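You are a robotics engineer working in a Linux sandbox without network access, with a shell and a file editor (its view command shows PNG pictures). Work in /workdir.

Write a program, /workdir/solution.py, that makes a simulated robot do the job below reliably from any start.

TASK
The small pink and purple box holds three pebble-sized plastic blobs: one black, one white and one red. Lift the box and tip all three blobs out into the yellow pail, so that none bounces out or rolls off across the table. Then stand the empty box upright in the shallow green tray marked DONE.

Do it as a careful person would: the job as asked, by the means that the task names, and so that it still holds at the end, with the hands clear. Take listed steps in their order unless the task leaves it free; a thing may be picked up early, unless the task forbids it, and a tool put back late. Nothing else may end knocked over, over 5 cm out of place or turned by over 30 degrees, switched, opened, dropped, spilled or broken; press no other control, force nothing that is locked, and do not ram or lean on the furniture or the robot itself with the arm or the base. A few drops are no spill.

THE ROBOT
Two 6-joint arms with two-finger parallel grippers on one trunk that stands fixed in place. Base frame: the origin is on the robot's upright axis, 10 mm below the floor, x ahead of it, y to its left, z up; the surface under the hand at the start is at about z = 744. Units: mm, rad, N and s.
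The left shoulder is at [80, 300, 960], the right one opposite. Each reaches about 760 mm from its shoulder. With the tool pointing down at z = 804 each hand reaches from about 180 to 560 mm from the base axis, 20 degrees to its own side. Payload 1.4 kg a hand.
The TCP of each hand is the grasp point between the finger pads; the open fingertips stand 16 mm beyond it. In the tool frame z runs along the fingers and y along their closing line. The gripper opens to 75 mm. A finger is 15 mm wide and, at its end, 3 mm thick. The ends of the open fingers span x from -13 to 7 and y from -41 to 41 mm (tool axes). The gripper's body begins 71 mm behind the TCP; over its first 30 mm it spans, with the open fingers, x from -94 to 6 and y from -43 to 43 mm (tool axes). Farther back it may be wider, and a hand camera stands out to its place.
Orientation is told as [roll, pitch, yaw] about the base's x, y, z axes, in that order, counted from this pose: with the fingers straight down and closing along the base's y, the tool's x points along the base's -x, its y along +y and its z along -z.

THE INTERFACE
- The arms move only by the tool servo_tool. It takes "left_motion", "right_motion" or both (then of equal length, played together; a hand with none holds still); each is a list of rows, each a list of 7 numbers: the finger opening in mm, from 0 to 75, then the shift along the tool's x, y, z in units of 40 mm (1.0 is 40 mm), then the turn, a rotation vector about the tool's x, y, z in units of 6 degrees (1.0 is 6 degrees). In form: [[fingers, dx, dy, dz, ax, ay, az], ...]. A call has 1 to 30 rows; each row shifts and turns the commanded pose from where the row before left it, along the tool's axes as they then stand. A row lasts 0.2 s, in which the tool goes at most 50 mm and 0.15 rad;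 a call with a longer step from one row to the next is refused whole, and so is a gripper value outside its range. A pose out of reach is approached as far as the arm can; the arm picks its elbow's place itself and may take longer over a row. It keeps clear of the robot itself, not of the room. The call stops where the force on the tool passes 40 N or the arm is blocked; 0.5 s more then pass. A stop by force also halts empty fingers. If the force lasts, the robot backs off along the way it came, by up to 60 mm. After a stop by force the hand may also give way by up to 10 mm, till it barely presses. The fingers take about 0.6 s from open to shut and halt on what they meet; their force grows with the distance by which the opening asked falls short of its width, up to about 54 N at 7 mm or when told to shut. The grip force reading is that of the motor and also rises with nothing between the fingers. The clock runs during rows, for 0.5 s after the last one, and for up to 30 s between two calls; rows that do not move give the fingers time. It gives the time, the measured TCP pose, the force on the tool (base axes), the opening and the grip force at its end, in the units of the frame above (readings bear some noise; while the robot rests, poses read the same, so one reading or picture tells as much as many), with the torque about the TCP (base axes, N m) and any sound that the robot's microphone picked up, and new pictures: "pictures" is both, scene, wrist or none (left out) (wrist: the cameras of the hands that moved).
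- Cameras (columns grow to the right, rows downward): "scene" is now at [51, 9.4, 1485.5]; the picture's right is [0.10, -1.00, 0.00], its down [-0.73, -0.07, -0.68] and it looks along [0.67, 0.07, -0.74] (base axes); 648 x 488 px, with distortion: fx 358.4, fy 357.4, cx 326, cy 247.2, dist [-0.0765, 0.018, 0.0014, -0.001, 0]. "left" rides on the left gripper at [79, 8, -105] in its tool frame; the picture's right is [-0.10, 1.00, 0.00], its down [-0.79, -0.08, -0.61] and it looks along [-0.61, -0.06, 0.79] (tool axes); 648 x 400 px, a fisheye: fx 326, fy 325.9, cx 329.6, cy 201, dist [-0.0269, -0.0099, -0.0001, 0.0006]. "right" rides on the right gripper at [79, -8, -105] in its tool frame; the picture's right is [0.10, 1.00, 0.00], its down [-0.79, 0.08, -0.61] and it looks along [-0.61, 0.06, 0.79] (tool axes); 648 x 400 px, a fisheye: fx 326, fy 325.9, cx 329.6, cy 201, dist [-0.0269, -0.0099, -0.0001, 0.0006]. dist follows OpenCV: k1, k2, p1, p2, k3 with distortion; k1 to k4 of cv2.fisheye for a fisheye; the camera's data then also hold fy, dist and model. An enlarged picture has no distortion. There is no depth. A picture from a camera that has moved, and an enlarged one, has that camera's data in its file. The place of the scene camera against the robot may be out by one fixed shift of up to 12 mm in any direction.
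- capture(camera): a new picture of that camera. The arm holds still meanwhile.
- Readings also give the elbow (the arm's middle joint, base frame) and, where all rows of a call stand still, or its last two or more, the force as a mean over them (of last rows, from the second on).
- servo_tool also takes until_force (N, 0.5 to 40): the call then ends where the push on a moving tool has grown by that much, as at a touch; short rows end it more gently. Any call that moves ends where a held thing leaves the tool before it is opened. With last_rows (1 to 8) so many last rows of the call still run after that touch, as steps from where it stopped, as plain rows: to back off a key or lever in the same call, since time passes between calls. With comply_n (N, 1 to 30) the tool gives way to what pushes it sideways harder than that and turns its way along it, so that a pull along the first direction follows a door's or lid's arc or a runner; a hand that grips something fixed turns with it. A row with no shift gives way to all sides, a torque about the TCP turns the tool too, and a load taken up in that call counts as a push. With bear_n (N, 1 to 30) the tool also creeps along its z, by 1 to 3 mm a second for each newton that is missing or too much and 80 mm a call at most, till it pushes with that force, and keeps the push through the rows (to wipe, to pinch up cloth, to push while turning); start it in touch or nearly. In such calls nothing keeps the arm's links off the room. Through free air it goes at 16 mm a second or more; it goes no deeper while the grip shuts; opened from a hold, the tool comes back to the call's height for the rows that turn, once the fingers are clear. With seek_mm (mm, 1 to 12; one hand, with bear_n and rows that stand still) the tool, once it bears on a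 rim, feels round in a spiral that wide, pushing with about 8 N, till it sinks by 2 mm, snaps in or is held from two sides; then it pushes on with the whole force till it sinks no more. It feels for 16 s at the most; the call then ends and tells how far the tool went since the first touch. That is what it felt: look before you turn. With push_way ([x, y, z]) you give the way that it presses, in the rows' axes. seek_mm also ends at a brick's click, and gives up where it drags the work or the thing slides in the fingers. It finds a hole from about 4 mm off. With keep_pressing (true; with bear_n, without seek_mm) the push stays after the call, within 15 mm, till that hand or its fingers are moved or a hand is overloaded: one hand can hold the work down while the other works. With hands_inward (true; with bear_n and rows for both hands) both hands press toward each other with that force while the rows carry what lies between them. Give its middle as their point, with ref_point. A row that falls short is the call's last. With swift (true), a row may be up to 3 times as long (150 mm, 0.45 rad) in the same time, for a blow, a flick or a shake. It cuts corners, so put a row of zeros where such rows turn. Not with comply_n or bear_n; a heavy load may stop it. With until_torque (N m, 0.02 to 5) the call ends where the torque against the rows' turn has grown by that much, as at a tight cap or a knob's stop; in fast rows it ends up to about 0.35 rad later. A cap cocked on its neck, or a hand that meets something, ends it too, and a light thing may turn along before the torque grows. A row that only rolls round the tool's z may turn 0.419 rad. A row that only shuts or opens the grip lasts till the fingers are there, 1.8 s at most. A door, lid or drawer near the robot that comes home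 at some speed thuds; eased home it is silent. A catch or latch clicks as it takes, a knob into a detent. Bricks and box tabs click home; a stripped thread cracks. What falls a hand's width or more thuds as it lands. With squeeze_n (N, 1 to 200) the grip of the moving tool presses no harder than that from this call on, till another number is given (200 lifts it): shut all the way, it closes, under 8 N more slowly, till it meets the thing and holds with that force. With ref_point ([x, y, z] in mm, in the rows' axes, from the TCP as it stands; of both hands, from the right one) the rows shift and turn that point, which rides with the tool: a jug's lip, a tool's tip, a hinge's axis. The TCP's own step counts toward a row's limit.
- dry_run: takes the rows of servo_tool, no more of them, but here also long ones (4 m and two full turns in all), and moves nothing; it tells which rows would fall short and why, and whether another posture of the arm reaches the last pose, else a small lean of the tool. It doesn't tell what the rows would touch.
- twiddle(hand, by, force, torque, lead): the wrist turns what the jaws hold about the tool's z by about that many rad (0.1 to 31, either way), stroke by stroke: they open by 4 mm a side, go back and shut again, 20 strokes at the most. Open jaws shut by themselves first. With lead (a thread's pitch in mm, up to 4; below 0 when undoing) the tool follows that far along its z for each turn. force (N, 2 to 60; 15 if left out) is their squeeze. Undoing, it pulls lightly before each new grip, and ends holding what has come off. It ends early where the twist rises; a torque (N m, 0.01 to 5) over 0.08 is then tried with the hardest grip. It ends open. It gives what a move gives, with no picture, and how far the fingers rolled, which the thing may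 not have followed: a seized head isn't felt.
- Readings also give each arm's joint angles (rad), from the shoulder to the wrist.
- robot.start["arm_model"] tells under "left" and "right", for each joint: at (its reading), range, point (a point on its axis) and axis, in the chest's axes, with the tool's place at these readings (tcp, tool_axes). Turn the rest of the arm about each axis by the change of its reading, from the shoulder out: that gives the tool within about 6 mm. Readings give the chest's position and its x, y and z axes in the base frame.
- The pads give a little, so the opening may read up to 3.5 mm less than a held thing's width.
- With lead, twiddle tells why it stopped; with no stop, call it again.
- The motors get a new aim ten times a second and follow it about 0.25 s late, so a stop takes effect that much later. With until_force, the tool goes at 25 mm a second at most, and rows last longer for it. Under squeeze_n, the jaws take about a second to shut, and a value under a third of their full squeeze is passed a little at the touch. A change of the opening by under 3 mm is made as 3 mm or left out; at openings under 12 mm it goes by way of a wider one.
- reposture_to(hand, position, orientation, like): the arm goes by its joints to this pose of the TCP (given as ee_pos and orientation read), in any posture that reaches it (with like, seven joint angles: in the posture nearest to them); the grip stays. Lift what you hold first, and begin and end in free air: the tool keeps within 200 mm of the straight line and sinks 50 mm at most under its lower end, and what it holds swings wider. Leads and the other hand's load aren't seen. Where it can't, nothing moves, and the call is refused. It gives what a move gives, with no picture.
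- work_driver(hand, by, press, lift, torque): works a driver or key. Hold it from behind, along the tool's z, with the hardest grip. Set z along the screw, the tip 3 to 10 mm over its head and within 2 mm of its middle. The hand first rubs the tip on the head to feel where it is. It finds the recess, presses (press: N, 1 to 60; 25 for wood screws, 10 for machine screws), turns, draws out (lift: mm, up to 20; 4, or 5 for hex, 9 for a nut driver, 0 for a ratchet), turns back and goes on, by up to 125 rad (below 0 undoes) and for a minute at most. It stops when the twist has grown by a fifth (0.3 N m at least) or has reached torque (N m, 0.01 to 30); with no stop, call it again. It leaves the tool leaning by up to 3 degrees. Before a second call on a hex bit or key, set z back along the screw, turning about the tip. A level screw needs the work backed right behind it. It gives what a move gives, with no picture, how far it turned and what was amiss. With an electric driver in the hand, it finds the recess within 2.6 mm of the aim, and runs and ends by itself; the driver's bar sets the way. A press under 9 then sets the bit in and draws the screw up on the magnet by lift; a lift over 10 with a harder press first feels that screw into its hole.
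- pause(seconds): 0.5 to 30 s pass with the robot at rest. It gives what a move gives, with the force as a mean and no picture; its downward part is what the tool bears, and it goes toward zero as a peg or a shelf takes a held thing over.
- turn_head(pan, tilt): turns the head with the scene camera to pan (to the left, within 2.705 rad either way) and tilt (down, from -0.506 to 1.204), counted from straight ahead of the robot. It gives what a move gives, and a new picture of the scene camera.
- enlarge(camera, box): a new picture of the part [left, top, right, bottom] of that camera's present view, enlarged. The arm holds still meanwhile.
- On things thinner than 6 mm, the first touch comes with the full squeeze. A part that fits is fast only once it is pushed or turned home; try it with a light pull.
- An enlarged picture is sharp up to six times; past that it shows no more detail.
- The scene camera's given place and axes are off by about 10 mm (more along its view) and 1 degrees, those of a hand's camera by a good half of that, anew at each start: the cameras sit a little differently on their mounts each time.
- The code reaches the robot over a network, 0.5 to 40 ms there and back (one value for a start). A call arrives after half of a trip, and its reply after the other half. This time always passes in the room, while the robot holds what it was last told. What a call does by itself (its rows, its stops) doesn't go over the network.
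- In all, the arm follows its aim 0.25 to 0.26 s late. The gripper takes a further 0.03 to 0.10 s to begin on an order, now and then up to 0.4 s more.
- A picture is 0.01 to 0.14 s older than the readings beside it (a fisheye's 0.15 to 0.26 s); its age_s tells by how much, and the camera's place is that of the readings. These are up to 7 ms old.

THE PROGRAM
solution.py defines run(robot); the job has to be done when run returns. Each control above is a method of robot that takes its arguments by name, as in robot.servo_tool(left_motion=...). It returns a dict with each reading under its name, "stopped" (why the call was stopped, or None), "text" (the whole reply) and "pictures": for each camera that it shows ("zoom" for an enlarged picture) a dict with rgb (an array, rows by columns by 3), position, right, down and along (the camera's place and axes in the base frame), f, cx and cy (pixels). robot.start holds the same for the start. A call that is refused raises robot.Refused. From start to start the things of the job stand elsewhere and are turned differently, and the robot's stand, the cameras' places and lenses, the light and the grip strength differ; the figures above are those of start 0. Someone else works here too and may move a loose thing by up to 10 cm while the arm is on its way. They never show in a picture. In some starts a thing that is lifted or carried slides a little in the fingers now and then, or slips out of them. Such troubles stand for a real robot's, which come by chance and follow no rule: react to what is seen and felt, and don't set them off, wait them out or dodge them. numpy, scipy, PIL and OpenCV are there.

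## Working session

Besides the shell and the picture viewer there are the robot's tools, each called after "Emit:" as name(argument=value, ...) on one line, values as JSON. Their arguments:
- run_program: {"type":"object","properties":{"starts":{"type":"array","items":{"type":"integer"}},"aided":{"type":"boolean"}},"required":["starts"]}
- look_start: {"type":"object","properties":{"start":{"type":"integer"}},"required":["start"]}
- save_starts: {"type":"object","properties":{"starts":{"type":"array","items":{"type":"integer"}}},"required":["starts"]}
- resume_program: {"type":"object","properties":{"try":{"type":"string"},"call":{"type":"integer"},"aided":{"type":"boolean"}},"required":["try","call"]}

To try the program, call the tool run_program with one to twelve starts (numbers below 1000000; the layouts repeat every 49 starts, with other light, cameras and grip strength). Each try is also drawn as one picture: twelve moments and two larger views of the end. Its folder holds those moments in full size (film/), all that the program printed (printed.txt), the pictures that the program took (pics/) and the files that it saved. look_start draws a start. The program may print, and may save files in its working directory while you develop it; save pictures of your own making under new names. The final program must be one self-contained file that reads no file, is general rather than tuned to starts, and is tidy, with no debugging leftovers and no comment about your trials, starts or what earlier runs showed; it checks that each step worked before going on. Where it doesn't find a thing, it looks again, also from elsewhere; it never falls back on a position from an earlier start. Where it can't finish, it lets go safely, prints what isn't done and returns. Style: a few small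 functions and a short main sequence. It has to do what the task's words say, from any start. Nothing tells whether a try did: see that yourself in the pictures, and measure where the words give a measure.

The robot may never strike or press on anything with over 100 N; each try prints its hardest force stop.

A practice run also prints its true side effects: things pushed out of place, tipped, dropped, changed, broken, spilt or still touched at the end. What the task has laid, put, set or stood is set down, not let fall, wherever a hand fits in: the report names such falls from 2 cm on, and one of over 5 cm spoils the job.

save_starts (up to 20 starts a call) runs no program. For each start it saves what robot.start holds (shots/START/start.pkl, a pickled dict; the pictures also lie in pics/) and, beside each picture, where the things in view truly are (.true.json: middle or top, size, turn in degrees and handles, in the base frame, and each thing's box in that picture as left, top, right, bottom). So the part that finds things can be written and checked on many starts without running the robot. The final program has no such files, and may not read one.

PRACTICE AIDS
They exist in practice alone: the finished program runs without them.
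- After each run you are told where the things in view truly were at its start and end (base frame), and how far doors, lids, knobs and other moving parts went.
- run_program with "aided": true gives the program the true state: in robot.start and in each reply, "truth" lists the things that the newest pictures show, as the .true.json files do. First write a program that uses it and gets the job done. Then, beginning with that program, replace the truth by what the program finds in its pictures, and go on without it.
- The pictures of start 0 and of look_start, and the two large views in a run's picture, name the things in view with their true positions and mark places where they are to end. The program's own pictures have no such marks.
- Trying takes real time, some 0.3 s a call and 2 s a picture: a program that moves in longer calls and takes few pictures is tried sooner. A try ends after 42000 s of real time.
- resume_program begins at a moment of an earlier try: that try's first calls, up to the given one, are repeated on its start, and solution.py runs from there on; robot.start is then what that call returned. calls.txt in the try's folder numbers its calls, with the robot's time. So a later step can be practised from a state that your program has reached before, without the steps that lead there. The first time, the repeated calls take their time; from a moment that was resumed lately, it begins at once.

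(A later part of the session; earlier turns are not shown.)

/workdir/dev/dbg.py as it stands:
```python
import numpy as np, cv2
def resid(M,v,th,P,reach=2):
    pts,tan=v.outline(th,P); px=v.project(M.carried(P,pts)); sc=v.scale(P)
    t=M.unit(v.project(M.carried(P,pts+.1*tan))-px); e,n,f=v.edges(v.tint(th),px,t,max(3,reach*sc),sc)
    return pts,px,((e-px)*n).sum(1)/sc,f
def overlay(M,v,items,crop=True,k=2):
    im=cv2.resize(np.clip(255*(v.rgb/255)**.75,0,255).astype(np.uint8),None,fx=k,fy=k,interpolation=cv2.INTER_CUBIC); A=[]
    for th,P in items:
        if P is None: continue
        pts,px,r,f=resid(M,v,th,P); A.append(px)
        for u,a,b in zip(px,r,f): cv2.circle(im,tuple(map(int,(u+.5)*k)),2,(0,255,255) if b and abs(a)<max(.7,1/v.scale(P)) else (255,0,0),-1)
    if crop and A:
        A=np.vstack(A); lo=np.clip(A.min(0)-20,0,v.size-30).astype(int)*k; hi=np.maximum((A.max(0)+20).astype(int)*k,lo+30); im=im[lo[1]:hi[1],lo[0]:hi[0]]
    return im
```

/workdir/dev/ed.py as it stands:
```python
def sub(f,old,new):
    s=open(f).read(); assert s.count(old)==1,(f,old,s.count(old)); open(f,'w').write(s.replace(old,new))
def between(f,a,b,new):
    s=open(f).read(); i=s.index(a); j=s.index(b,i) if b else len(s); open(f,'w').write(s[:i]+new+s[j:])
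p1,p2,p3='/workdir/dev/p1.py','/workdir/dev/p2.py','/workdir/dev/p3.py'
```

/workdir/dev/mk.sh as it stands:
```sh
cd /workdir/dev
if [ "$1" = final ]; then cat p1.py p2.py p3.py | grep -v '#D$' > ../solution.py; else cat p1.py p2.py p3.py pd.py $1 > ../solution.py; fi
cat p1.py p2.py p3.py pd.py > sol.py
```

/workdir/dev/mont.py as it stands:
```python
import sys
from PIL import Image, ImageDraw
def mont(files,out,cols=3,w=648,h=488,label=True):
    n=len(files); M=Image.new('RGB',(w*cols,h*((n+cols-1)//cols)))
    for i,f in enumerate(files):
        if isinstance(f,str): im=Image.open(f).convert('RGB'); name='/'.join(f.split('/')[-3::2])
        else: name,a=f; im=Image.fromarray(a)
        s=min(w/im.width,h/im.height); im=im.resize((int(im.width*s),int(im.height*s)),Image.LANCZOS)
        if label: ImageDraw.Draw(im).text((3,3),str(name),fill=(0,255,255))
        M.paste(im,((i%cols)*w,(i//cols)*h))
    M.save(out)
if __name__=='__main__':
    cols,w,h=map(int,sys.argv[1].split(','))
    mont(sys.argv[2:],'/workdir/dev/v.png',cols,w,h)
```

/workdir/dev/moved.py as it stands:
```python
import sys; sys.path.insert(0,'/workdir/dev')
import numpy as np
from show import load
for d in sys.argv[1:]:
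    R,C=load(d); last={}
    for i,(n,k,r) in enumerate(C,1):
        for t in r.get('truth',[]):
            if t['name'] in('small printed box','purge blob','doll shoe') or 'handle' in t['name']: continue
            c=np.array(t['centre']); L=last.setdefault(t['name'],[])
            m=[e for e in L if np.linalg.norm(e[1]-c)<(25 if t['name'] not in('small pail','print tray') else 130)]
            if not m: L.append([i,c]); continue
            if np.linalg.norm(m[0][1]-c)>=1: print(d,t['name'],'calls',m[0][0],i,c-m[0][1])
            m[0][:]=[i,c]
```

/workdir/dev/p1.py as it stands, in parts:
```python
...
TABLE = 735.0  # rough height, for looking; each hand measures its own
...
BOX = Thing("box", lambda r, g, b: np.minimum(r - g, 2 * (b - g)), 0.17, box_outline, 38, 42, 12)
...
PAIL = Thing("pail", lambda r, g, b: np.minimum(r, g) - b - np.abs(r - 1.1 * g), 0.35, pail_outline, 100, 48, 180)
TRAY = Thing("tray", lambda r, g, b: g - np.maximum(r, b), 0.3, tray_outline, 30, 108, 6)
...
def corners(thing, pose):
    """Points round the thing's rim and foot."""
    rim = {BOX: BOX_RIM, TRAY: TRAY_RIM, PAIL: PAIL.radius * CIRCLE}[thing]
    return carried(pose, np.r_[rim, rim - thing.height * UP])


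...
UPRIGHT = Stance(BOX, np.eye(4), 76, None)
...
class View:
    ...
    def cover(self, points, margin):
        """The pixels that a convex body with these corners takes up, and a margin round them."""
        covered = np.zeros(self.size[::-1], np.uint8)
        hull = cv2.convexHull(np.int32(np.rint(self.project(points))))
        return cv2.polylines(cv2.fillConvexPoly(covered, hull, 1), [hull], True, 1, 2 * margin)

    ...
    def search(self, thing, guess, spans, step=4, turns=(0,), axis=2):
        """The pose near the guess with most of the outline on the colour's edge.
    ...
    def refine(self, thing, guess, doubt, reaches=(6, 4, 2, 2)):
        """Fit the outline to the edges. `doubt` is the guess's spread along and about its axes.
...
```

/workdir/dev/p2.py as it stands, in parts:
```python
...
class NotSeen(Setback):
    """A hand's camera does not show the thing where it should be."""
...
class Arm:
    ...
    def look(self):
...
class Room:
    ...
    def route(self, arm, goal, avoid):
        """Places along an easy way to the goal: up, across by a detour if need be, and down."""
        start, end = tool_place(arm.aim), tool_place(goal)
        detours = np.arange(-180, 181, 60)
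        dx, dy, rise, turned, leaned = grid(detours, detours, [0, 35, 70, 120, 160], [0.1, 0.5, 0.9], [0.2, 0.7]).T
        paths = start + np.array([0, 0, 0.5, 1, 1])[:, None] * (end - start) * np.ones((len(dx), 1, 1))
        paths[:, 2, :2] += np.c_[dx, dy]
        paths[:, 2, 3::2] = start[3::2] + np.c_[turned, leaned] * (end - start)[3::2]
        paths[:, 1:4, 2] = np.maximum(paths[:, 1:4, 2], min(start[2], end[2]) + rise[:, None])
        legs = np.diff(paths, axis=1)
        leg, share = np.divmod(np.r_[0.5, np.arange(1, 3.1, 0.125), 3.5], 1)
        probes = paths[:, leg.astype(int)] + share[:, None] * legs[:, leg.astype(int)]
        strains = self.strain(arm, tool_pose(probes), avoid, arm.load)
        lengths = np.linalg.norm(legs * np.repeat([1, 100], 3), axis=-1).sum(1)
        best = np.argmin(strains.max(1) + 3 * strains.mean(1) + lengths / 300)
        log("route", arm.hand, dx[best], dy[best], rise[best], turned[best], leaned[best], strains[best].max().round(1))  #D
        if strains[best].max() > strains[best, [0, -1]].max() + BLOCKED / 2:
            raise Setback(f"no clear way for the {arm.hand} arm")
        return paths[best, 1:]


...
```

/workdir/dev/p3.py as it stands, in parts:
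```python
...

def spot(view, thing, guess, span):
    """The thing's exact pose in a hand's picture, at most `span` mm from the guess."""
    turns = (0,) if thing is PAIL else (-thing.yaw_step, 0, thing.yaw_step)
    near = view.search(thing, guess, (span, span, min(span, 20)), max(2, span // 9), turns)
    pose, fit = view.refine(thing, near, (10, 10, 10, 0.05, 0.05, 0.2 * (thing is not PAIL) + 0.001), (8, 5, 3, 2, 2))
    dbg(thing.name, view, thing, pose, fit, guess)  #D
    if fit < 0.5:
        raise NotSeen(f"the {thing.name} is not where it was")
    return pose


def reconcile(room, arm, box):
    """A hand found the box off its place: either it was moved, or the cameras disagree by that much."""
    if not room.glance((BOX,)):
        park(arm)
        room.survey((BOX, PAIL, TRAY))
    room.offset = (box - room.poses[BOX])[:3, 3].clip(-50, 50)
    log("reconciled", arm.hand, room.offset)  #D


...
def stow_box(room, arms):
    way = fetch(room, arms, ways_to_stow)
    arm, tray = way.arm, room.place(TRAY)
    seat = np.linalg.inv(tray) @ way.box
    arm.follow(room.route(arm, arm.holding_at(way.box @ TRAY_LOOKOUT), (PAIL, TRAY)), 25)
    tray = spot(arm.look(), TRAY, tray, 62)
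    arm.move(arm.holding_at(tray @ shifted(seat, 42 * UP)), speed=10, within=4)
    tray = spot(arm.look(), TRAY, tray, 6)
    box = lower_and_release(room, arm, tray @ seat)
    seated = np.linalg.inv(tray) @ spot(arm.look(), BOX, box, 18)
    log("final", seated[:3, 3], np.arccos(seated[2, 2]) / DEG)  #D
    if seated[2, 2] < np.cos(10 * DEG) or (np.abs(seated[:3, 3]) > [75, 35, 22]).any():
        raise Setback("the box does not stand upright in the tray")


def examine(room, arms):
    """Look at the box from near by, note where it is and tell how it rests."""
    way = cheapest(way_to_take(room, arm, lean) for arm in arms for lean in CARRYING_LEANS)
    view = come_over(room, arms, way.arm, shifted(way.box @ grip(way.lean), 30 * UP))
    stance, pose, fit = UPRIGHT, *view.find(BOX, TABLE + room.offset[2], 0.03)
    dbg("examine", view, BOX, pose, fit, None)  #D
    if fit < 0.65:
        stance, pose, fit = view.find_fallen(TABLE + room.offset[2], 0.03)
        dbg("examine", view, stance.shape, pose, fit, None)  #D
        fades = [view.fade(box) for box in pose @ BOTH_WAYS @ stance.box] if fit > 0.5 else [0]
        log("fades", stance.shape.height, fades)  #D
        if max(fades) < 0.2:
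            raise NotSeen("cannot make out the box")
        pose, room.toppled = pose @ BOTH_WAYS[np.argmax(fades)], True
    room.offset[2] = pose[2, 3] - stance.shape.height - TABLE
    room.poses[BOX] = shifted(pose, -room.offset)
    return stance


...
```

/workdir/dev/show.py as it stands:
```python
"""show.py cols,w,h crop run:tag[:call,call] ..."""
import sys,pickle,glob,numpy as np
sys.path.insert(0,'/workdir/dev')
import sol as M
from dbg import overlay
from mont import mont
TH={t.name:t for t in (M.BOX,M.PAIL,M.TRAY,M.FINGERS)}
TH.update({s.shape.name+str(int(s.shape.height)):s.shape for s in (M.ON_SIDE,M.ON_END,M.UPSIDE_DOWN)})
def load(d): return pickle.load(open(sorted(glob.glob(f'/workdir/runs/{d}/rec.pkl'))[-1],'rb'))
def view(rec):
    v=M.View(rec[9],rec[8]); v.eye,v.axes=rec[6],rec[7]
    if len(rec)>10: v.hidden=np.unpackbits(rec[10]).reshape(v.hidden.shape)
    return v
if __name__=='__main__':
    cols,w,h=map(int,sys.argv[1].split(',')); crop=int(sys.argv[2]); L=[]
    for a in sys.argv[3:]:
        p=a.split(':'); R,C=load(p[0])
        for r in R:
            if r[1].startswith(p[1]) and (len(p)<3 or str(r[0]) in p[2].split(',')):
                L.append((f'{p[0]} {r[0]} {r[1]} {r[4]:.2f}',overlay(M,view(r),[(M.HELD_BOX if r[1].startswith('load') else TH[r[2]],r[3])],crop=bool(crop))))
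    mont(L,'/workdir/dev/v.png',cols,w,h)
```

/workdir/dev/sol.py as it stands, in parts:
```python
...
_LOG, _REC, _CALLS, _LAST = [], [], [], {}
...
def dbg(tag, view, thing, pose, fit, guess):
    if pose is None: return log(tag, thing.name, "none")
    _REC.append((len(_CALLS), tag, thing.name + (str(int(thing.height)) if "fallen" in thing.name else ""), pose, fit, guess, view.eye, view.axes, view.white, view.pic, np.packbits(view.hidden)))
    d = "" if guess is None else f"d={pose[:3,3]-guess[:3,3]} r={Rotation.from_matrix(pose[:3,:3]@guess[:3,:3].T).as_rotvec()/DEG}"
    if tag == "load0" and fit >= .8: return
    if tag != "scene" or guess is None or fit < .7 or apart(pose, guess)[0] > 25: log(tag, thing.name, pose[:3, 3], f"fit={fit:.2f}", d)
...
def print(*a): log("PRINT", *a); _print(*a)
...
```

View /workdir/dev/v.png

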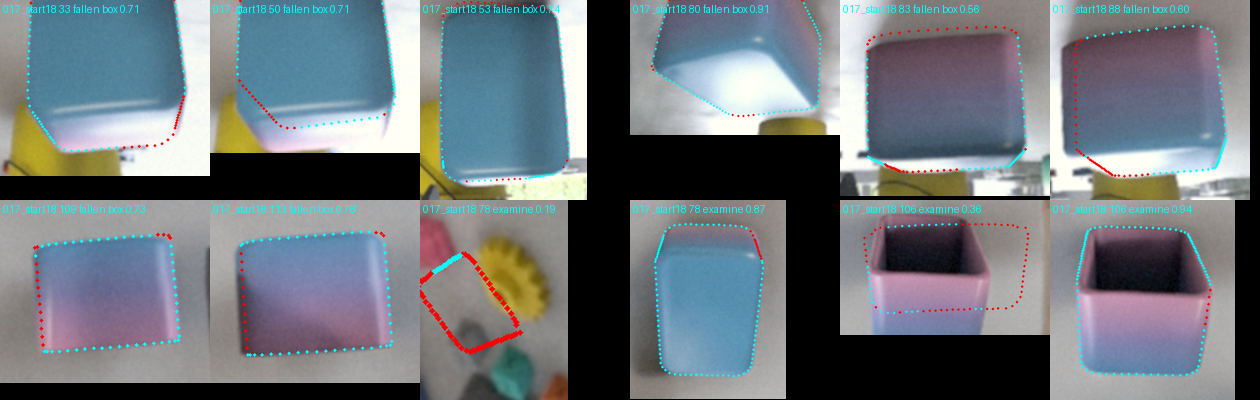

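```bash
cd /workdir/dev && cat > e7.py <<'EOF'
from ed import *
between(p3,'def spot(view','def reconcile','''def spot(view, thing, guess, span, rise=20):
    """The thing's exact pose in a hand's picture, at most `span` mm from the guess and `rise` mm higher or lower."""
    turns, twist, least_fit = ([0], 0.001, 0.38) if thing is PAIL else ([-thing.yaw_step, 0, thing.yaw_step], 0.2, 0.5)
    near = view.search(thing, guess, (span, span, min(span, rise)), max(2, span // 9), turns)
    pose, fit = view.refine(thing, near, (10, 10, rise / 2, 0.05, 0.05, twist), (8, 5, 3, 2, 2))
    dbg(thing.name, view, thing, pose, fit, guess)  #D
    if fit < least_fit:
        raise NotSeen(f"the {thing.name} is not where it was")
    return pose


''')
sub(p3,'''    stance, pose, fit = UPRIGHT, *view''','''    view.hidden = 1 - view.cover(corners(BOX, way.box), 150)
    stance, pose, fit = UPRIGHT, *view''')
sub(p3,'spot(arm.look(), TRAY, tray, 62)','spot(arm.look(), TRAY, tray, 62, rise=5)')
sub(p3,'spot(arm.look(), TRAY, tray, 6)','spot(arm.look(), TRAY, tray, 12, rise=8)')
sub(p2,'''        best = np.argmin(strains.max(1) + 3 * strains.mean(1) + lengths / 300)
''','''        drops = (probes[..., 2].mean(1) - TABLE) * (arm.load is not None)
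        best = np.argmin(strains.max(1) + 3 * strains.mean(1) + lengths / 300 + drops / 100)
''')
EOF
python e7.py; sh mk.sh; cat > tray2.py <<'EOF'
import sys,glob; sys.path.insert(0,'/workdir/dev')
import numpy as np, sol as M
from show import load, view
for p in sys.argv[1:]:
  for d in sorted(glob.glob(f'/workdir/runs/{p}*')):
    d=d.split('/')[-1]; R,C=load(d); T=[r for r in R if r[1]=='tray']
    if len(T)<2 or len(T[0])<11: continue
    B=[r for r in R if r[1]=='box' and r[0]>T[1][0]]
    try:
        a=M.spot(view(T[0]),M.TRAY,T[0][5],62,5); fa=M._REC[-1][4]; b=M.spot(view(T[1]),M.TRAY,a,12,8); fb=M._REC[-1][4]
        s=''
        if B:
            c=M.spot(view(B[0]),M.TRAY,b,12,8); s=f'{M._REC[-1][4]:.2f} {(c-b)[:3,3].round()} seat {(np.linalg.inv(c)@B[0][3])[:3,3].round()} {(np.linalg.inv(b)@B[0][3])[:3,3].round()}'
        print(d,f'old {T[0][4]:.2f} {T[1][4]:.2f}',(T[1][3]-T[0][3])[:3,3].round(),f'new {fa:.2f} {fb:.2f}',(a-T[0][5])[2,3].round(),(b-a)[:3,3].round(),s)
    except M.Setback as e: print(d,e)
EOF
python tray2.py 013 014 017
```

```text
013_start20 old 1.00 1.00 [-4. -1.  1.] new 0.98 1.00 0.0 [-3. -1. -0.] 0.95 [1. 0. 2.] seat [-27.   2.  11.] [-27.   3.  12.]
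013_start23 old 1.00 1.00 [-1.  2.  3.] new 0.97 1.00 -1.0 [-3.  1. -1.] 1.00 [5. 2. 1.] seat [-3. -3. 10.] [ 1.  0. 11.]
013_start24 old 0.84 1.00 [-3. -1. -0.] new 0.97 1.00 -1.0 [ 3. -4. -2.] 1.00 [-4.  2.  1.] seat [-7.  1. 11.] [-11.   2.  11.]
013_start25 old 0.89 1.00 [ 1.  1. -1.] new 0.89 1.00 2.0 [1. 2. 1.] 1.00 [-4.  2.  2.] seat [ 2. -2. 12.] [-1. -5. 14.]
013_start28 old 0.77 1.00 [ 2. -6.  4.] new 0.64 1.00 -0.0 [ 7. -5. -5.] 1.00 [-0.  1.  2.] seat [-2.  4. 11.] [-2.  5. 13.]
013_start31 old 0.89 1.00 [-0. -2.  7.] new 0.73 1.00 -0.0 [-6. -6. -5.] 1.00 [13.  0.  1.] seat [ 9.  7. 11.] [21. 10. 12.]
014_start21 old 0.89 0.68 [-0. -3. -6.] new 0.97 1.00 -0.0 [-2.  1. -1.] 1.00 [1. 2. 1.] seat [-0. -4. 10.] [ 0. -3. 11.]
014_start24 old 0.95 1.00 [-4. -1. -1.] new 0.95 1.00 -0.0 [-4. -1. -2.] 1.00 [3. 1. 1.] seat [-0.  1. 10.] [ 3.  3. 11.]
014_start26 old 0.97 1.00 [-1.  1.  1.] new 0.97 1.00 -1.0 [-0.  1. -0.] 1.00 [0. 1. 1.] seat [-17.  -0.  11.] [-16.   1.  12.]
014_start32 old 0.92 1.00 [-2.  2. -1.] new 0.89 1.00 -1.0 [-1.  2. -3.] 1.00 [2. 2. 1.] seat [-1. -5. 12.] [ 1. -6. 13.]
014_start37 old 0.93 1.00 [ 1. -0.  1.] new 0.64 1.00 -0.0 [ 1. -0. -1.] 1.00 [-0.  2. -0.] seat [ 1.  2. 12.] [-1.  1. 12.]
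014_start38 old 0.96 1.00 [1. 0. 0.] new 0.95 1.00 -1.0 [ 1.  0. -2.] 0.99 [3. 1. 1.] seat [-1.  2. 12.] [-1.  5. 12.]
014_start40 old 0.95 1.00 [-1.  1. -0.] new 0.95 1.00 -1.0 [-1.  1. -1.] 1.00 [-0. -1.  1.] seat [-1. -2. 11.] [-1. -3. 12.]
014_start45 old 0.82 1.00 [-2. -4. -9.] new 0.95 1.00 0.0 [-0. -0. -1.] 1.00 [-1.  1.  2.] seat [ 2. -1. 11.] [ 2. -1. 13.]
014_start46 old 0.88 1.00 [0. 1. 1.] new 0.79 1.00 -0.0 [-1. -1. -6.] 1.00 [8. 1. 2.] seat [-19.  -0.  11.] [-11.   3.  12.]
017_start18 old 0.96 1.00 [-3.  1.  1.] new 0.89 1.00 -2.0 [-3.  1.  1.] 0.90 [-1.  0.  0.] seat [ 2.  4. 10.] [ 2.  5. 11.]
```

```bash
cd /workdir/dev && cat > e8.py <<'EOF'
from ed import *
sub(p3,'''    turns, twist, least_fit = ([0], 0.001, 0.38) if thing is PAIL else ([-thing.yaw_step, 0, thing.yaw_step], 0.2, 0.5)
''','''    turns, twist = ([0], 0.001) if thing is PAIL else ([-thing.yaw_step, 0, thing.yaw_step], 0.2)
''')
sub(p3,'    if fit < least_fit:','    if fit < (0.55 if thing is BOX else 0.4):')
EOF
python e8.py; sh mk.sh; grep -h '\] box box' ../runs/01[1-7]*/log.txt | sed 's/.*fit=\([0-9.]*\).*/\1/' | sort -n | head -30 | tr '\n' ' '; echo; grep -h '\] pail pail' ../runs/01[3-7]*/log.txt | sed 's/.*fit=\([0-9.]*\).*/\1/' | sort -n | head -20 | tr '\n' ' '
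```

```text
0.00 0.00 0.00 0.00 0.13 0.18 0.20 0.21 0.26 0.83 0.83 0.83 0.84 0.86 0.88 0.89 0.92 0.92 0.93 0.93 0.94 0.95 0.95 0.95 0.95 0.95 0.95 0.95 0.95 0.95 
0.49 0.59 0.62 0.62 0.64 0.66 0.67 0.67 0.67 0.68 0.69 0.70 0.70 0.70 0.71 0.71 0.71 0.71 0.71 0.72 
```

Emit:
run_program(starts=[19,22,27,29,30,33,34,35], aided=true)

```text
start 19: the program ran to its end; ended at 215 s after 114 calls; force stops 0; side effects: none; picture: runs/018_start19/film.png
truly, at the start (base frame, mm): small printed box middle [445.0, 300.0, 749.0], turned 6.0 degrees; small pail middle [564.0, 77.0, 780.0], turned 167.0 degrees; purge blob middle [445.0, 300.0, 741.0], turned -84.0 degrees; purge blob middle [468.0, 302.0, 741.0], turned -84.0 degrees; purge blob middle [424.0, 297.0, 741.0], turned -84.0 degrees; print tray middle [434.0, -117.0, 745.0], turned 160.0 degrees; open printer start button middle [473.0, 415.0, 802.0], slid to -0.0 (shut 0.0, open 3.0); open printer console cover middle [449.0, 440.0, 816.0], turned to -0.0 degrees (shut 0.0, open 150.0); open printer stop button middle [473.0, 415.0, 775.0], slid to -0.0 (shut 0.0, open 3.0); doll shoe middle [588.0, 399.0, 766.0], turned -84.0 degrees; printed tray middle [617.0, 405.0, 761.0], turned -78.0 degrees; green flexi lizard first link middle [647.0, -269.0, 735.0], turned to 0.0 degrees (shut 0.0, open 28.0); green flexi lizard second link middle [645.0, -249.0, 735.0], turned to -0.0 degrees (shut 0.0, open 28.0); flexi lizard middle [650.0, -298.0, 738.0], turned -84.0 degrees; green flexi lizard third link middle [643.0, -228.0, 734.0], turned to -0.0 degrees (shut 0.0, open 28.0); doll shoe middle [646.0, 412.0, 766.0], turned -84.0 degrees
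truly, at the end (base frame, mm): small printed box middle [439.0, -120.0, 753.0], turned 159.0 degrees; small pail middle [564.0, 77.0, 780.0], turned 167.0 degrees; print tray middle [434.0, -117.0, 745.0], turned 160.0 degrees; open printer console cover middle [449.0, 440.0, 816.0], turned to -0.0 degrees (shut 0.0, open 150.0); open printer print head middle [597.0, 528.0, 960.0], slid to 148.0 (shut 0.0, open 150.0); build plate middle [493.0, 660.0, 829.0], turned -80.0 degrees; doll shoe middle [588.0, 399.0, 766.0], turned -84.0 degrees; open printer bed middle [500.0, 661.0, 814.0], slid to -0.0 (shut 0.0, open 160.0); printed tray middle [617.0, 405.0, 761.0], turned -78.0 degrees; doll shoe middle [646.0, 412.0, 766.0], turned -84.0 degrees
truly, parts that move: open printer start button slides from 0 (shut) to 3 (open) mm: -0 at the start, -0 to -0 on the way, -0 at the end; open printer console cover turns from 0 (shut) to 150 (open) degrees: -0 at the start, -0 to -0 on the way, -0 at the end; open printer stop button slides from 0 (shut) to 3 (open) mm: -0 at the start, -0 to -0 on the way, -0 at the end; green flexi lizard first link turns from 0 (shut) to 28 (open) degrees: 0 at the start, 0 to 0 on the way, 0 at the end; green flexi lizard second link turns from 0 (shut) to 28 (open) degrees: -0 at the start, -0 to -0 on the way, -0 at the end; green flexi lizard third link turns from 0 (shut) to 28 (open) degrees: -0 at the start, -0 to -0 on the way, -0 at the end; green flexi lizard fourth link turns from 0 (shut) to 28 (open) degrees: 0 at the start, 0 to 0 on the way, 0 at the end; green flexi lizard fifth link turns from 0 (shut) to 28 (open) degrees: -0 at the start, -0 to -0 on the way, -0 at the end
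Setback: the box slipped out of the fingers
Setback: the box is not where it was

start 22: the program ran to its end; ended at 194 s after 105 calls; force stops 0; side effects: none; picture: runs/018_start22/film.png
truly, at the start (base frame, mm): small printed box middle [493.0, 268.0, 748.0], turned 0.0 degrees; small pail middle [598.0, 18.0, 779.0], turned -64.0 degrees; purge blob middle [493.0, 267.0, 740.0], turned -90.0 degrees; purge blob middle [516.0, 267.0, 740.0], turned -90.0 degrees; purge blob middle [472.0, 267.0, 740.0], turned -90.0 degrees; print tray middle [529.0, -257.0, 744.0], turned 103.0 degrees; open printer console cover middle [512.0, 406.0, 816.0], turned to -0.0 degrees (shut 0.0, open 150.0); open printer start button middle [533.0, 378.0, 801.0], slid to -0.0 (shut 0.0, open 3.0); open printer stop button middle [533.0, 378.0, 774.0], slid to -0.0 (shut 0.0, open 3.0); green flexi lizard second link middle [628.0, -301.0, 734.0], turned to -0.0 degrees (shut 0.0, open 28.0); green flexi lizard first link middle [627.0, -322.0, 734.0], turned to 0.0 degrees (shut 0.0, open 28.0); green flexi lizard third link middle [628.0, -280.0, 734.0], turned to -0.0 degrees (shut 0.0, open 28.0); flexi lizard middle [627.0, -351.0, 737.0], turned -90.0 degrees; green flexi lizard fourth link middle [628.0, -259.0, 733.0], turned to 0.0 degrees (shut 0.0, open 28.0); doll shoe middle [646.0, 349.0, 765.0], turned -90.0 degrees; green flexi lizard fifth link middle [628.0, -238.0, 733.0], turned to -0.0 degrees (shut 0.0, open 28.0)
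truly, at the end (base frame, mm): small printed box middle [531.0, -261.0, 752.0], turned -77.0 degrees; small pail middle [598.0, 18.0, 779.0], turned -64.0 degrees; print tray middle [529.0, -257.0, 744.0], turned 103.0 degrees; open printer console cover middle [512.0, 406.0, 816.0], turned to -0.0 degrees (shut 0.0, open 150.0); build plate middle [582.0, 619.0, 828.0], turned -86.0 degrees; open printer bed middle [589.0, 620.0, 813.0], slid to -0.0 (shut 0.0, open 160.0); open printer print head middle [670.0, 477.0, 959.0], slid to 148.0 (shut 0.0, open 150.0); flexi lizard middle [627.0, -351.0, 737.0], turned -90.0 degrees; doll shoe middle [646.0, 349.0, 765.0], turned -90.0 degrees; green flexi lizard first link middle [627.0, -322.0, 734.0], turned to 0.0 degrees (shut 0.0, open 28.0); green flexi lizard second link middle [628.0, -301.0, 734.0], turned to -0.0 degrees (shut 0.0, open 28.0); green flexi lizard third link middle [628.0, -280.0, 734.0], turned to -0.0 degrees (shut 0.0, open 28.0)
truly, parts that move: open printer console cover turns from 0 (shut) to 150 (open) degrees: -0 at the start, -0 to -0 on the way, -0 at the end; open printer start button slides from 0 (shut) to 3 (open) mm: -0 at the start, -0 to -0 on the way, -0 at the end; open printer stop button slides from 0 (shut) to 3 (open) mm: -0 at the start, -0 to -0 on the way, -0 at the end; green flexi lizard second link turns from 0 (shut) to 28 (open) degrees: -0 at the start, -0 to -0 on the way, -0 at the end; green flexi lizard first link turns from 0 (shut) to 28 (open) degrees: 0 at the start, 0 to 0 on the way, 0 at the end; green flexi lizard third link turns from 0 (shut) to 28 (open) degrees: -0 at the start, -0 to -0 on the way, -0 at the end; green flexi lizard fourth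 link turns from 0 (shut) to 28 (open) degrees: 0 at the start, 0 to 0 on the way, 0 at the end; green flexi lizard fifth link turns from 0 (shut) to 28 (open) degrees: -0 at the start, -0 to -0 on the way, -0 at the end

start 27: the program ran to its end; ended at 242 s after 136 calls; force stops 0; side effects: none; picture: runs/018_start27/film.png
truly, at the start (base frame, mm): small printed box middle [479.0, 366.0, 754.0], turned 7.0 degrees; small pail middle [576.0, 211.0, 785.0], turned -93.0 degrees; purge blob middle [479.0, 366.0, 746.0], turned -83.0 degrees; purge blob middle [502.0, 368.0, 746.0], turned -83.0 degrees; purge blob middle [459.0, 363.0, 746.0], turned -83.0 degrees; print tray middle [567.0, -128.0, 750.0], turned 165.0 degrees; small pail wire handle middle [550.0, 212.0, 791.0], turned to -0.0 degrees (shut 0.0, open 138.0); open printer console cover middle [481.0, 506.0, 822.0], turned to -0.0 degrees (shut 0.0, open 150.0); doll shoe middle [621.0, 467.0, 771.0], turned -83.0 degrees; flexi lizard middle [693.0, -230.0, 744.0], turned -83.0 degrees; printed tray middle [650.0, 473.0, 766.0], turned -77.0 degrees; green flexi lizard first link middle [689.0, -201.0, 741.0], turned to -0.0 degrees (shut 0.0, open 28.0); green flexi lizard second link middle [687.0, -180.0, 740.0], turned to -0.2 degrees (shut 0.0, open 28.0); doll shoe middle [679.0, 480.0, 771.0], turned -83.0 degrees; print tray middle [731.0, -379.0, 750.0], turned -83.0 degrees; open printer print head middle [629.0, 596.0, 966.0], slid to 148.0 (shut 0.0, open 150.0)
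truly, at the end (base frame, mm): small printed box middle [559.0, -126.0, 758.0], turned 164.0 degrees; small pail middle [576.0, 211.0, 785.0], turned -93.0 degrees; print tray middle [567.0, -128.0, 750.0], turned 165.0 degrees; open printer console cover middle [481.0, 506.0, 822.0], turned to -0.0 degrees (shut 0.0, open 150.0); small pail wire handle middle [550.0, 212.0, 791.0], turned to -0.0 degrees (shut 0.0, open 138.0); doll shoe middle [621.0, 467.0, 771.0], turned -83.0 degrees; open printer print head middle [629.0, 596.0, 966.0], slid to 148.0 (shut 0.0, open 150.0); build plate middle [522.0, 727.0, 834.0], turned -79.0 degrees; open printer bed middle [529.0, 728.0, 819.0], slid to -0.0 (shut 0.0, open 160.0); printed tray middle [650.0, 473.0, 766.0], turned -77.0 degrees
truly, parts that move: small pail wire handle turns from 0 (shut) to 138 (open) degrees: -0 at the start, -0 to -0 on the way, -0 at the end; open printer console cover turns from 0 (shut) to 150 (open) degrees: -0 at the start, -0 to -0 on the way, -0 at the end; green flexi lizard first link turns from 0 (shut) to 28 (open) degrees: -0 at the start, -0 to -0 on the way, -0 at the end; green flexi lizard second link turns from 0 (shut) to 28 (open) degrees: -0.2 at the start, -0.2 to -0.2 on the way, -0.2 at the end; open printer print head slides from 0 (shut) to 150 (open) mm: 148 at the start, 148 to 148 on the way, 148 at the end; open printer bed slides from 0 (shut) to 160 (open) mm: -0 at the start, -0 to -0 on the way, -0 at the end; blue fidget spinner ball bearing slides from 0 (shut) to 7 (open) mm: 0 at the start, 0 to 0 on the way, 0 at the end; red fidget spinner ball bearing slides from 0 (shut) to 7 (open) mm: 0 at the start, 0 to 0 on the way, 0 at the end
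Setback: the box slipped out of the fingers

start 29: the program ran to its end; ended at 182 s after 99 calls; force stops 0; side effects: none; picture: runs/018_start29/film.png
truly, at the start (base frame, mm): small printed box middle [536.0, 253.0, 761.0], turned 0.0 degrees; small pail middle [670.0, 130.0, 792.0], turned -79.0 degrees; purge blob middle [536.0, 252.0, 753.0], turned -90.0 degrees; purge blob middle [559.0, 252.0, 753.0], turned -90.0 degrees; print tray middle [480.0, -187.0, 757.0], turned -11.0 degrees; open printer console cover middle [556.0, 391.0, 828.0], turned to -0.0 degrees (shut 0.0, open 150.0); open printer start button middle [577.0, 363.0, 814.0], slid to -0.0 (shut 0.0, open 3.0); open printer stop button middle [577.0, 363.0, 787.0], slid to -0.0 (shut 0.0, open 3.0); green flexi lizard second link middle [673.0, -315.0, 747.0], turned to -0.0 degrees (shut 0.0, open 28.0); green flexi lizard third link middle [673.0, -294.0, 746.0], turned to -0.0 degrees (shut 0.0, open 28.0); green flexi lizard first link middle [673.0, -336.0, 747.0], turned to 0.0 degrees (shut 0.0, open 28.0); green flexi lizard fourth link middle [673.0, -273.0, 746.0], turned to 0.0 degrees (shut 0.0, open 28.0); green flexi lizard fifth link middle [674.0, -252.0, 745.0], turned to -0.0 degrees (shut 0.0, open 28.0); flexi lizard middle [673.0, -365.0, 750.0], turned -90.0 degrees; doll shoe middle [689.0, 335.0, 778.0], turned -90.0 degrees; small pail wire handle middle [644.0, 125.0, 798.0], turned to -0.0 degrees (shut 0.0, open 138.0)
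truly, at the end (base frame, mm): small printed box middle [480.0, -185.0, 765.0], turned 168.0 degrees; small pail middle [670.0, 130.0, 792.0], turned -79.0 degrees; print tray middle [480.0, -187.0, 757.0], turned -11.0 degrees; open printer console cover middle [556.0, 391.0, 828.0], turned to -0.0 degrees (shut 0.0, open 150.0); build plate middle [625.0, 605.0, 841.0], turned -86.0 degrees
truly, parts that move: open printer console cover turns from 0 (shut) to 150 (open) degrees: -0 at the start, -0 to -0 on the way, -0 at the end; open printer start button slides from 0 (shut) to 3 (open) mm: -0 at the start, -0 to -0 on the way, -0 at the end; open printer stop button slides from 0 (shut) to 3 (open) mm: -0 at the start, -0 to -0 on the way, -0 at the end; green flexi lizard second link turns from 0 (shut) to 28 (open) degrees: -0 at the start, -0 to -0 on the way, -0 at the end; green flexi lizard third link turns from 0 (shut) to 28 (open) degrees: -0 at the start, -0 to -0 on the way, -0 at the end; green flexi lizard first link turns from 0 (shut) to 28 (open) degrees: 0 at the start, 0 to 0 on the way, 0 at the end; green flexi lizard fourth link turns from 0 (shut) to 28 (open) degrees: 0 at the start, 0 to 0 on the way, 0 at the end; green flexi lizard fifth link turns from 0 (shut) to 28 (open) degrees: -0 at the start, -0 to -0 on the way, -0 at the end

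start 30: the program ran to its end; ended at 200 s after 109 calls; force stops 0; side effects: none; picture: runs/018_start30/film.png
truly, at the start (base frame, mm): small printed box middle [479.0, 299.0, 758.0], turned 4.0 degrees; small pail middle [592.0, 203.0, 789.0], turned -4.0 degrees; purge blob middle [479.0, 299.0, 750.0], turned -86.0 degrees; purge blob middle [502.0, 300.0, 750.0], turned -86.0 degrees; purge blob middle [458.0, 298.0, 750.0], turned -86.0 degrees; print tray middle [501.0, -40.0, 754.0], turned 100.0 degrees; open printer console cover middle [488.0, 439.0, 825.0], turned to -0.0 degrees (shut 0.0, open 150.0); small pail wire handle middle [590.0, 177.0, 795.0], turned to -0.0 degrees (shut 0.0, open 138.0); doll shoe middle [625.0, 392.0, 775.0], turned -86.0 degrees; green flexi lizard first link middle [656.0, -278.0, 744.0], turned to 0.0 degrees (shut 0.0, open 28.0); flexi lizard middle [658.0, -307.0, 747.0], turned -86.0 degrees; green flexi lizard second link middle [655.0, -257.0, 744.0], turned to -0.0 degrees (shut 0.0, open 28.0); green flexi lizard third link middle [654.0, -236.0, 743.0], turned to -0.0 degrees (shut 0.0, open 28.0); printed tray middle [655.0, 397.0, 770.0], turned -80.0 degrees; green flexi lizard fourth link middle [652.0, -215.0, 743.0], turned to 0.0 degrees (shut 0.0, open 28.0); green flexi lizard fifth link middle [651.0, -194.0, 742.0], turned to -0.0 degrees (shut 0.0, open 28.0)
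truly, at the end (base frame, mm): small printed box middle [503.0, -35.0, 762.0], turned -78.0 degrees; small pail middle [592.0, 203.0, 789.0], turned -4.0 degrees; print tray middle [501.0, -40.0, 754.0], turned 100.0 degrees; open printer console cover middle [488.0, 439.0, 825.0], turned to -0.0 degrees (shut 0.0, open 150.0); build plate middle [542.0, 657.0, 838.0], turned -82.0 degrees; open printer print head middle [641.0, 521.0, 969.0], slid to 148.0 (shut 0.0, open 150.0); open printer bed middle [549.0, 658.0, 823.0], slid to -0.0 (shut 0.0, open 160.0); doll shoe middle [625.0, 392.0, 775.0], turned -86.0 degrees; small pail wire handle middle [590.0, 177.0, 795.0], turned to -0.0 degrees (shut 0.0, open 138.0); printed tray middle [655.0, 397.0, 770.0], turned -80.0 degrees
truly, parts that move: open printer console cover turns from 0 (shut) to 150 (open) degrees: -0 at the start, -0 to -0 on the way, -0 at the end; small pail wire handle turns from 0 (shut) to 138 (open) degrees: -0 at the start, -0 to -0 on the way, -0 at the end; green flexi lizard first link turns from 0 (shut) to 28 (open) degrees: 0 at the start, 0 to 0 on the way, 0 at the end; green flexi lizard second link turns from 0 (shut) to 28 (open) degrees: -0 at the start, -0 to -0 on the way, -0 at the end; green flexi lizard third link turns from 0 (shut) to 28 (open) degrees: -0 at the start, -0 to -0 on the way, -0 at the end; green flexi lizard fourth link turns from 0 (shut) to 28 (open) degrees: 0 at the start, 0 to 0 on the way, 0 at the end; green flexi lizard fifth link turns from 0 (shut) to 28 (open) degrees: -0 at the start, -0 to -0 on the way, -0 at the end; open printer print head slides from 0 (shut) to 150 (open) mm: 148 at the start, 148 to 148 on the way, 148 at the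 end
Setback: stopped in row 21 (left hand): the held thing left the tool; the commanded pose is now the measured one
Setback: the box slipped out of the fingers
Setback: the box is not where it was

start 33: the program ran to its end; ended at 195 s after 105 calls; force stops 0; side effects: none; picture: runs/018_start33/film.png
truly, at the start (base frame, mm): small printed box middle [472.0, 225.0, 758.0], turned -7.0 degrees; small pail middle [514.0, 91.0, 790.0], turned -5.0 degrees; purge blob middle [472.0, 224.0, 750.0], turned -97.0 degrees; purge blob middle [495.0, 221.0, 750.0], turned -97.0 degrees; purge blob middle [451.0, 227.0, 750.0], turned -97.0 degrees; print tray middle [448.0, -239.0, 754.0], turned -136.0 degrees; open printer console cover middle [507.0, 360.0, 826.0], turned to -0.0 degrees (shut 0.0, open 150.0); open printer stop button middle [525.0, 330.0, 784.0], slid to -0.0 (shut 0.0, open 3.0); green flexi lizard fourth link middle [549.0, -313.0, 744.0], turned to 0.0 degrees (shut 0.0, open 28.0); green flexi lizard third link middle [546.0, -334.0, 744.0], turned to -0.0 degrees (shut 0.0, open 28.0); green flexi lizard fifth link middle [552.0, -292.0, 743.0], turned to -0.0 degrees (shut 0.0, open 28.0); green flexi lizard second link middle [544.0, -355.0, 745.0], turned to -0.0 degrees (shut 0.0, open 28.0); green flexi lizard first link middle [541.0, -376.0, 745.0], turned to 0.0 degrees (shut 0.0, open 28.0); flexi lizard middle [538.0, -405.0, 748.0], turned -97.0 degrees; doll shoe middle [633.0, 289.0, 775.0], turned -97.0 degrees; small pail wire handle middle [512.0, 65.0, 796.0], turned to -0.0 degrees (shut 0.0, open 138.0)
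truly, at the end (base frame, mm): small printed box middle [451.0, -238.0, 762.0], turned -136.0 degrees; small pail middle [514.0, 91.0, 790.0], turned -5.0 degrees; purge blob middle [528.0, 110.0, 753.0], turned -35.0 degrees; purge blob middle [506.0, 112.0, 750.0], turned -151.0 degrees; print tray middle [448.0, -239.0, 754.0], turned -136.0 degrees; open printer console cover middle [507.0, 360.0, 826.0], turned to -0.0 degrees (shut 0.0, open 150.0); flexi lizard middle [538.0, -405.0, 748.0], turned -97.0 degrees; green flexi lizard first link middle [541.0, -376.0, 745.0], turned to 0.0 degrees (shut 0.0, open 28.0); green flexi lizard second link middle [544.0, -355.0, 745.0], turned to -0.0 degrees (shut 0.0, open 28.0); green flexi lizard third link middle [546.0, -334.0, 744.0], turned to -0.0 degrees (shut 0.0, open 28.0); green flexi lizard fourth link middle [549.0, -313.0, 744.0], turned to 0.0 degrees (shut 0.0, open 28.0); green flexi lizard fifth link middle [552.0, -292.0, 743.0], turned to -0.0 degrees (shut 0.0, open 28.0); print tray middle [540.0, -559.0, 754.0], turned -97.0 degrees; build plate middle [600.0, 565.0, 838.0], turned -93.0 degrees; open printer bed middle [607.0, 564.0, 824.0], slid to -0.0 (shut 0.0, open 160.0); open printer print head middle [672.0, 413.0, 970.0], slid to 148.0 (shut 0.0, open 150.0)
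truly, parts that move: open printer console cover turns from 0 (shut) to 150 (open) degrees: -0 at the start, -0 to -0 on the way, -0 at the end; open printer stop button slides from 0 (shut) to 3 (open) mm: -0 at the start, -0 to -0 on the way, -0 at the end; green flexi lizard fourth link turns from 0 (shut) to 28 (open) degrees: 0 at the start, 0 to 0 on the way, 0 at the end; green flexi lizard third link turns from 0 (shut) to 28 (open) degrees: -0 at the start, -0 to -0 on the way, -0 at the end; green flexi lizard fifth link turns from 0 (shut) to 28 (open) degrees: -0 at the start, -0 to -0 on the way, -0 at the end; green flexi lizard second link turns from 0 (shut) to 28 (open) degrees: -0 at the start, -0 to -0 on the way, -0 at the end; green flexi lizard first link turns from 0 (shut) to 28 (open) degrees: 0 at the start, 0 to 0 on the way, 0 at the end; small pail wire handle turns from 0 (shut) to 138 (open) degrees: -0 at the start, -0 to -0 on the way, -0 at the end
Setback: the box slipped out of the fingers

start 34: the program ran to its end; ended at 203 s after 114 calls; force stops 0; side effects: none; picture: runs/018_start34/film.png
truly, at the start (base frame, mm): small printed box middle [543.0, 240.0, 753.0], turned -2.0 degrees; small pail middle [589.0, 103.0, 784.0], turned 5.0 degrees; purge blob middle [543.0, 239.0, 745.0], turned -92.0 degrees; purge blob middle [566.0, 238.0, 745.0], turned -92.0 degrees; print tray middle [556.0, -191.0, 749.0], turned 68.0 degrees; open printer console cover middle [567.0, 377.0, 821.0], turned to -0.0 degrees (shut 0.0, open 150.0); open printer start button middle [587.0, 349.0, 806.0], slid to -0.0 (shut 0.0, open 3.0); open printer stop button middle [587.0, 349.0, 779.0], slid to -0.0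 (shut 0.0, open 3.0); green flexi lizard third link middle [661.0, -311.0, 739.0], turned to -0.0 degrees (shut 0.0, open 28.0); green flexi lizard second link middle [660.0, -332.0, 739.0], turned to -0.0 degrees (shut 0.0, open 28.0); green flexi lizard fourth link middle [662.0, -290.0, 738.0], turned to 0.0 degrees (shut 0.0, open 28.0); green flexi lizard first link middle [660.0, -353.0, 740.0], turned to 0.0 degrees (shut 0.0, open 28.0); green flexi lizard fifth link middle [663.0, -269.0, 738.0], turned to -0.0 degrees (shut 0.0, open 28.0); flexi lizard middle [659.0, -382.0, 743.0], turned -92.0 degrees; small pail wire handle middle [591.0, 77.0, 790.0], turned to -0.0 degrees (shut 0.0, open 138.0); doll shoe middle [699.0, 317.0, 770.0], turned -92.0 degrees
truly, at the end (base frame, mm): small printed box middle [562.0, -195.0, 757.0], turned 68.0 degrees; small pail middle [588.0, 103.0, 784.0], turned 5.0 degrees; print tray middle [557.0, -192.0, 749.0], turned 68.0 degrees; open printer console cover middle [567.0, 377.0, 821.0], turned to -0.0 degrees (shut 0.0, open 150.0); open printer file dial middle [579.0, 394.0, 792.0], turned to 0.0 degrees (shut 0.0, open 120.0); open printer stop button middle [587.0, 349.0, 779.0], slid to -0.0 (shut 0.0, open 3.0)
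truly, parts that move: open printer console cover turns from 0 (shut) to 150 (open) degrees: -0 at the start, -0 to -0 on the way, -0 at the end; open printer start button slides from 0 (shut) to 3 (open) mm: -0 at the start, -0 to -0 on the way, -0 at the end; open printer stop button slides from 0 (shut) to 3 (open) mm: -0 at the start, -0 to -0 on the way, -0 at the end; green flexi lizard third link turns from 0 (shut) to 28 (open) degrees: -0 at the start, -0 to -0 on the way, -0 at the end; green flexi lizard second link turns from 0 (shut) to 28 (open) degrees: -0 at the start, -0 to -0 on the way, -0 at the end; green flexi lizard fourth link turns from 0 (shut) to 28 (open) degrees: 0 at the start, 0 to 0 on the way, 0 at the end; green flexi lizard first link turns from 0 (shut) to 28 (open) degrees: 0 at the start, 0 to 0 on the way, 0 at the end; green flexi lizard fifth link turns from 0 (shut) to 28 (open) degrees: -0 at the start, -0 to -0 on the way, -0 at the end

start 35: the program ran to its end; ended at 188 s after 100 calls; force stops 0; side effects: none; picture: runs/018_start35/film.png
truly, at the start (base frame, mm): small printed box middle [466.0, 345.0, 763.0], turned 6.0 degrees; small pail middle [543.0, 119.0, 794.0], turned 125.0 degrees; purge blob middle [466.0, 344.0, 755.0], turned -84.0 degrees; purge blob middle [489.0, 347.0, 755.0], turned -84.0 degrees; purge blob middle [445.0, 342.0, 755.0], turned -84.0 degrees; print tray middle [525.0, -221.0, 759.0], turned 28.0 degrees; open printer console cover middle [471.0, 485.0, 831.0], turned to -0.0 degrees (shut 0.0, open 150.0); small pail wire handle middle [564.0, 134.0, 800.0], turned to -0.0 degrees (shut 0.0, open 138.0); doll shoe middle [610.0, 442.0, 780.0],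 turned -84.0 degrees; flexi lizard middle [665.0, -256.0, 753.0], turned -84.0 degrees; green flexi lizard first link middle [662.0, -227.0, 750.0], turned to 0.0 degrees (shut 0.0, open 28.0); printed tray middle [639.0, 448.0, 775.0], turned -78.0 degrees; green flexi lizard second link middle [660.0, -206.0, 749.0], turned to -0.0 degrees (shut 0.0, open 28.0); green flexi lizard third link middle [658.0, -185.0, 749.0], turned to -0.0 degrees (shut 0.0, open 28.0); green flexi lizard fourth link middle [656.0, -164.0, 748.0], turned to 0.0 degrees (shut 0.0, open 28.0); doll shoe middle [668.0, 454.0, 780.0], turned -84.0 degrees
truly, at the end (base frame, mm): small printed box middle [524.0, -224.0, 767.0], turned 27.0 degrees; small pail middle [543.0, 119.0, 794.0], turned 125.0 degrees; print tray middle [525.0, -221.0, 759.0], turned 28.0 degrees; open printer console cover middle [471.0, 485.0, 831.0], turned to -0.0 degrees (shut 0.0, open 150.0); doll shoe middle [610.0, 442.0, 780.0], turned -84.0 degrees; open printer print head middle [621.0, 572.0, 975.0], slid to 148.0 (shut 0.0, open 150.0); build plate middle [518.0, 704.0, 843.0], turned -80.0 degrees; open printer bed middle [525.0, 705.0, 829.0], slid to -0.0 (shut 0.0, open 160.0); printed tray middle [639.0, 448.0, 775.0], turned -78.0 degrees; small pail wire handle middle [564.0, 134.0, 800.0], turned to -0.0 degrees (shut 0.0, open 138.0)
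truly, parts that move: open printer console cover turns from 0 (shut) to 150 (open) degrees: -0 at the start, -0 to -0 on the way, -0 at the end; small pail wire handle turns from 0 (shut) to 138 (open) degrees: -0 at the start, -0 to -0 on the way, -0 at the end; green flexi lizard first link turns from 0 (shut) to 28 (open) degrees: 0 at the start, 0 to 0 on the way, 0 at the end; green flexi lizard second link turns from 0 (shut) to 28 (open) degrees: -0 at the start, -0 to -0 on the way, -0 at the end; green flexi lizard third link turns from 0 (shut) to 28 (open) degrees: -0 at the start, -0 to -0 on the way, -0 at the end; green flexi lizard fourth link turns from 0 (shut) to 28 (open) degrees: 0 at the start, 0 to 0 on the way, 0 at the end; green flexi lizard fifth link turns from 0 (shut) to 28 (open) degrees: -0 at the start, -0 to -0 on the way, -0 at the end; open printer print head slides from 0 (shut) to 150 (open) mm: 148 at the start, 148 to 148 on the way, 148 at the end
Setback: the box is not where it was
```

```bash
cd /workdir/dev && python sum.py 018; python moved.py $(ls ../runs | grep ^018)
```

```text
018_start19: l20/0.3 l-30/0.9 l-30/0.9 r10/0.2 r20/0.3 | fit box 0.43 pail 0.69 tray 0.97 mount 0.89 0.89 | touch -3.3 8.8 1.1 | route 0.3
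   true lip [19 -5  7] [26  1 14] zmin 6 max tilt 120.0 thuds [108. 109.]
    [34] STOPPED stopped in row 7 (left hand): the held thing left the tool; the commanded pose is now the measured one
    [34] PRINT Setback: the box slipped out of the fingers
    [86] PRINT Setback: the box is not where it was
018_start22: l20/0.2 l-30/1.0 r10/0.1 | fit box 0.99 pail 0.75 tray 0.94 mount 0.90 1.00 | touch 1.5 6.1 1.8 | route 0.6
   true lip [20 -6  9] [23  1 13] zmin 8 max tilt 120.0 thuds [114.]
    [70] load1 box [447.8 -57.8 804.5] fit=0.95 d=[  8.6   4.5 -12.3] r=[-0.6  1.1  0.1]
018_start27: l30/0.4 l20/0.5 l-35/1.0 l-35/1.1 r20/0.7 | fit box 0.89 pail 0.62 tray 1.00 mount 0.90 0.93 | touch -7.1 2.4 -7.3 2.1 | route 0.3
   true lip [14 -2 10] [19  3 18] zmin 9 max tilt 120.0 thuds [106.]
    [16] load1 box [489.7 362.7 774.1] fit=0.93 d=[14.1  0.4 -5.8] r=[ 0.5 -1.5 -0. ]
    [36] load1 box [485.1 364.7 779.5] fit=0.91 d=[12.   0.7 -6.9] r=[ 0.  -2.4  0. ]
    [55] STOPPED stopped in row 7 (left hand): the held thing left the tool; the commanded pose is now the measured one
    [55] PRINT Setback: the box slipped out of the fingers
018_start29: l20/0.2 l20/0.2 l-30/0.9 r20/0.3 | fit box 0.95 pail 0.73 tray 0.97 mount 0.98 0.92 | touch 2.3 2.2 3.4 | route 0.3
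   true lip [19  0 11] [24  3 18] zmin 10 max tilt 123.0 thuds [109.]
018_start30: l30/0.7 l-30/1.9 r20/0.5 r30/3.0 | fit box 0.28 pail 0.65 tray 0.86 mount 0.98 0.92 | touch -3. 3.7 | route 0.8
   true lip [18 -2 10] [25  3 18] zmin 10 max tilt 122.0 thuds []
    [19] STOPPED stopped in row 21 (left hand): the held thing left the tool; the commanded pose is now the measured one
    [19] PRINT Setback: stopped in row 21 (left hand): the held thing left the tool; the commanded pose is now the measured one
    [20] PRINT Setback: the box slipped out of the fingers
    [81] PRINT Setback: the box is not where it was
018_start33: l30/0.7 r-30/0.9 r-30/0.9 r10/0.1 | fit box 0.84 pail 0.73 tray 0.93 mount 0.70 1.00 | touch 0.9 -3. 1.5 | route 0.3
   true lip [15 -2  7] [22 -1 16] zmin 6 max tilt 120.0 thuds [110.]
    [33] STOPPED stopped in row 11 (right hand): the held thing left the tool; the commanded pose is now the measured one
    [33] PRINT Setback: the box slipped out of the fingers
    [95] load1 box [ 394.6 -275.5  819.1] fit=0.94 d=[ -1.4  -0.7 -17.1] r=[ 6.5 -6.2 -0.1]
018_start34: l30/0.6 l30/0.7 l-30/1.0 r20/0.3 r20/0.4 | fit box 0.94 pail 0.66 tray 0.52 mount 0.99 0.94 | touch 1.2 2.9 3.1 | route 0.2
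   true lip [21 -2  7] [26  2 16] zmin 6 max tilt 118.0 thuds [115.]
018_start35: l30/0.4 l-35/1.0 r10/0.1 r10/0.1 | fit box 0.14 pail 0.59 tray 0.92 mount 1.00 0.99 | touch -0.8 8.2 -0.6 | route 0.2
   true lip [19 -6  9] [25  0 15] zmin 9 max tilt 123.0 thuds [110.]
    [75] PRINT Setback: the box is not where it was
018_start19 small pail calls 63 64 [ 0. -1.  0.]
018_start19 small pail calls 64 65 [0. 1. 0.]
018_start34 small pail calls 67 68 [-1.  0.  0.]
018_start34 print tray calls 109 110 [ 1. -1.  0.]
```

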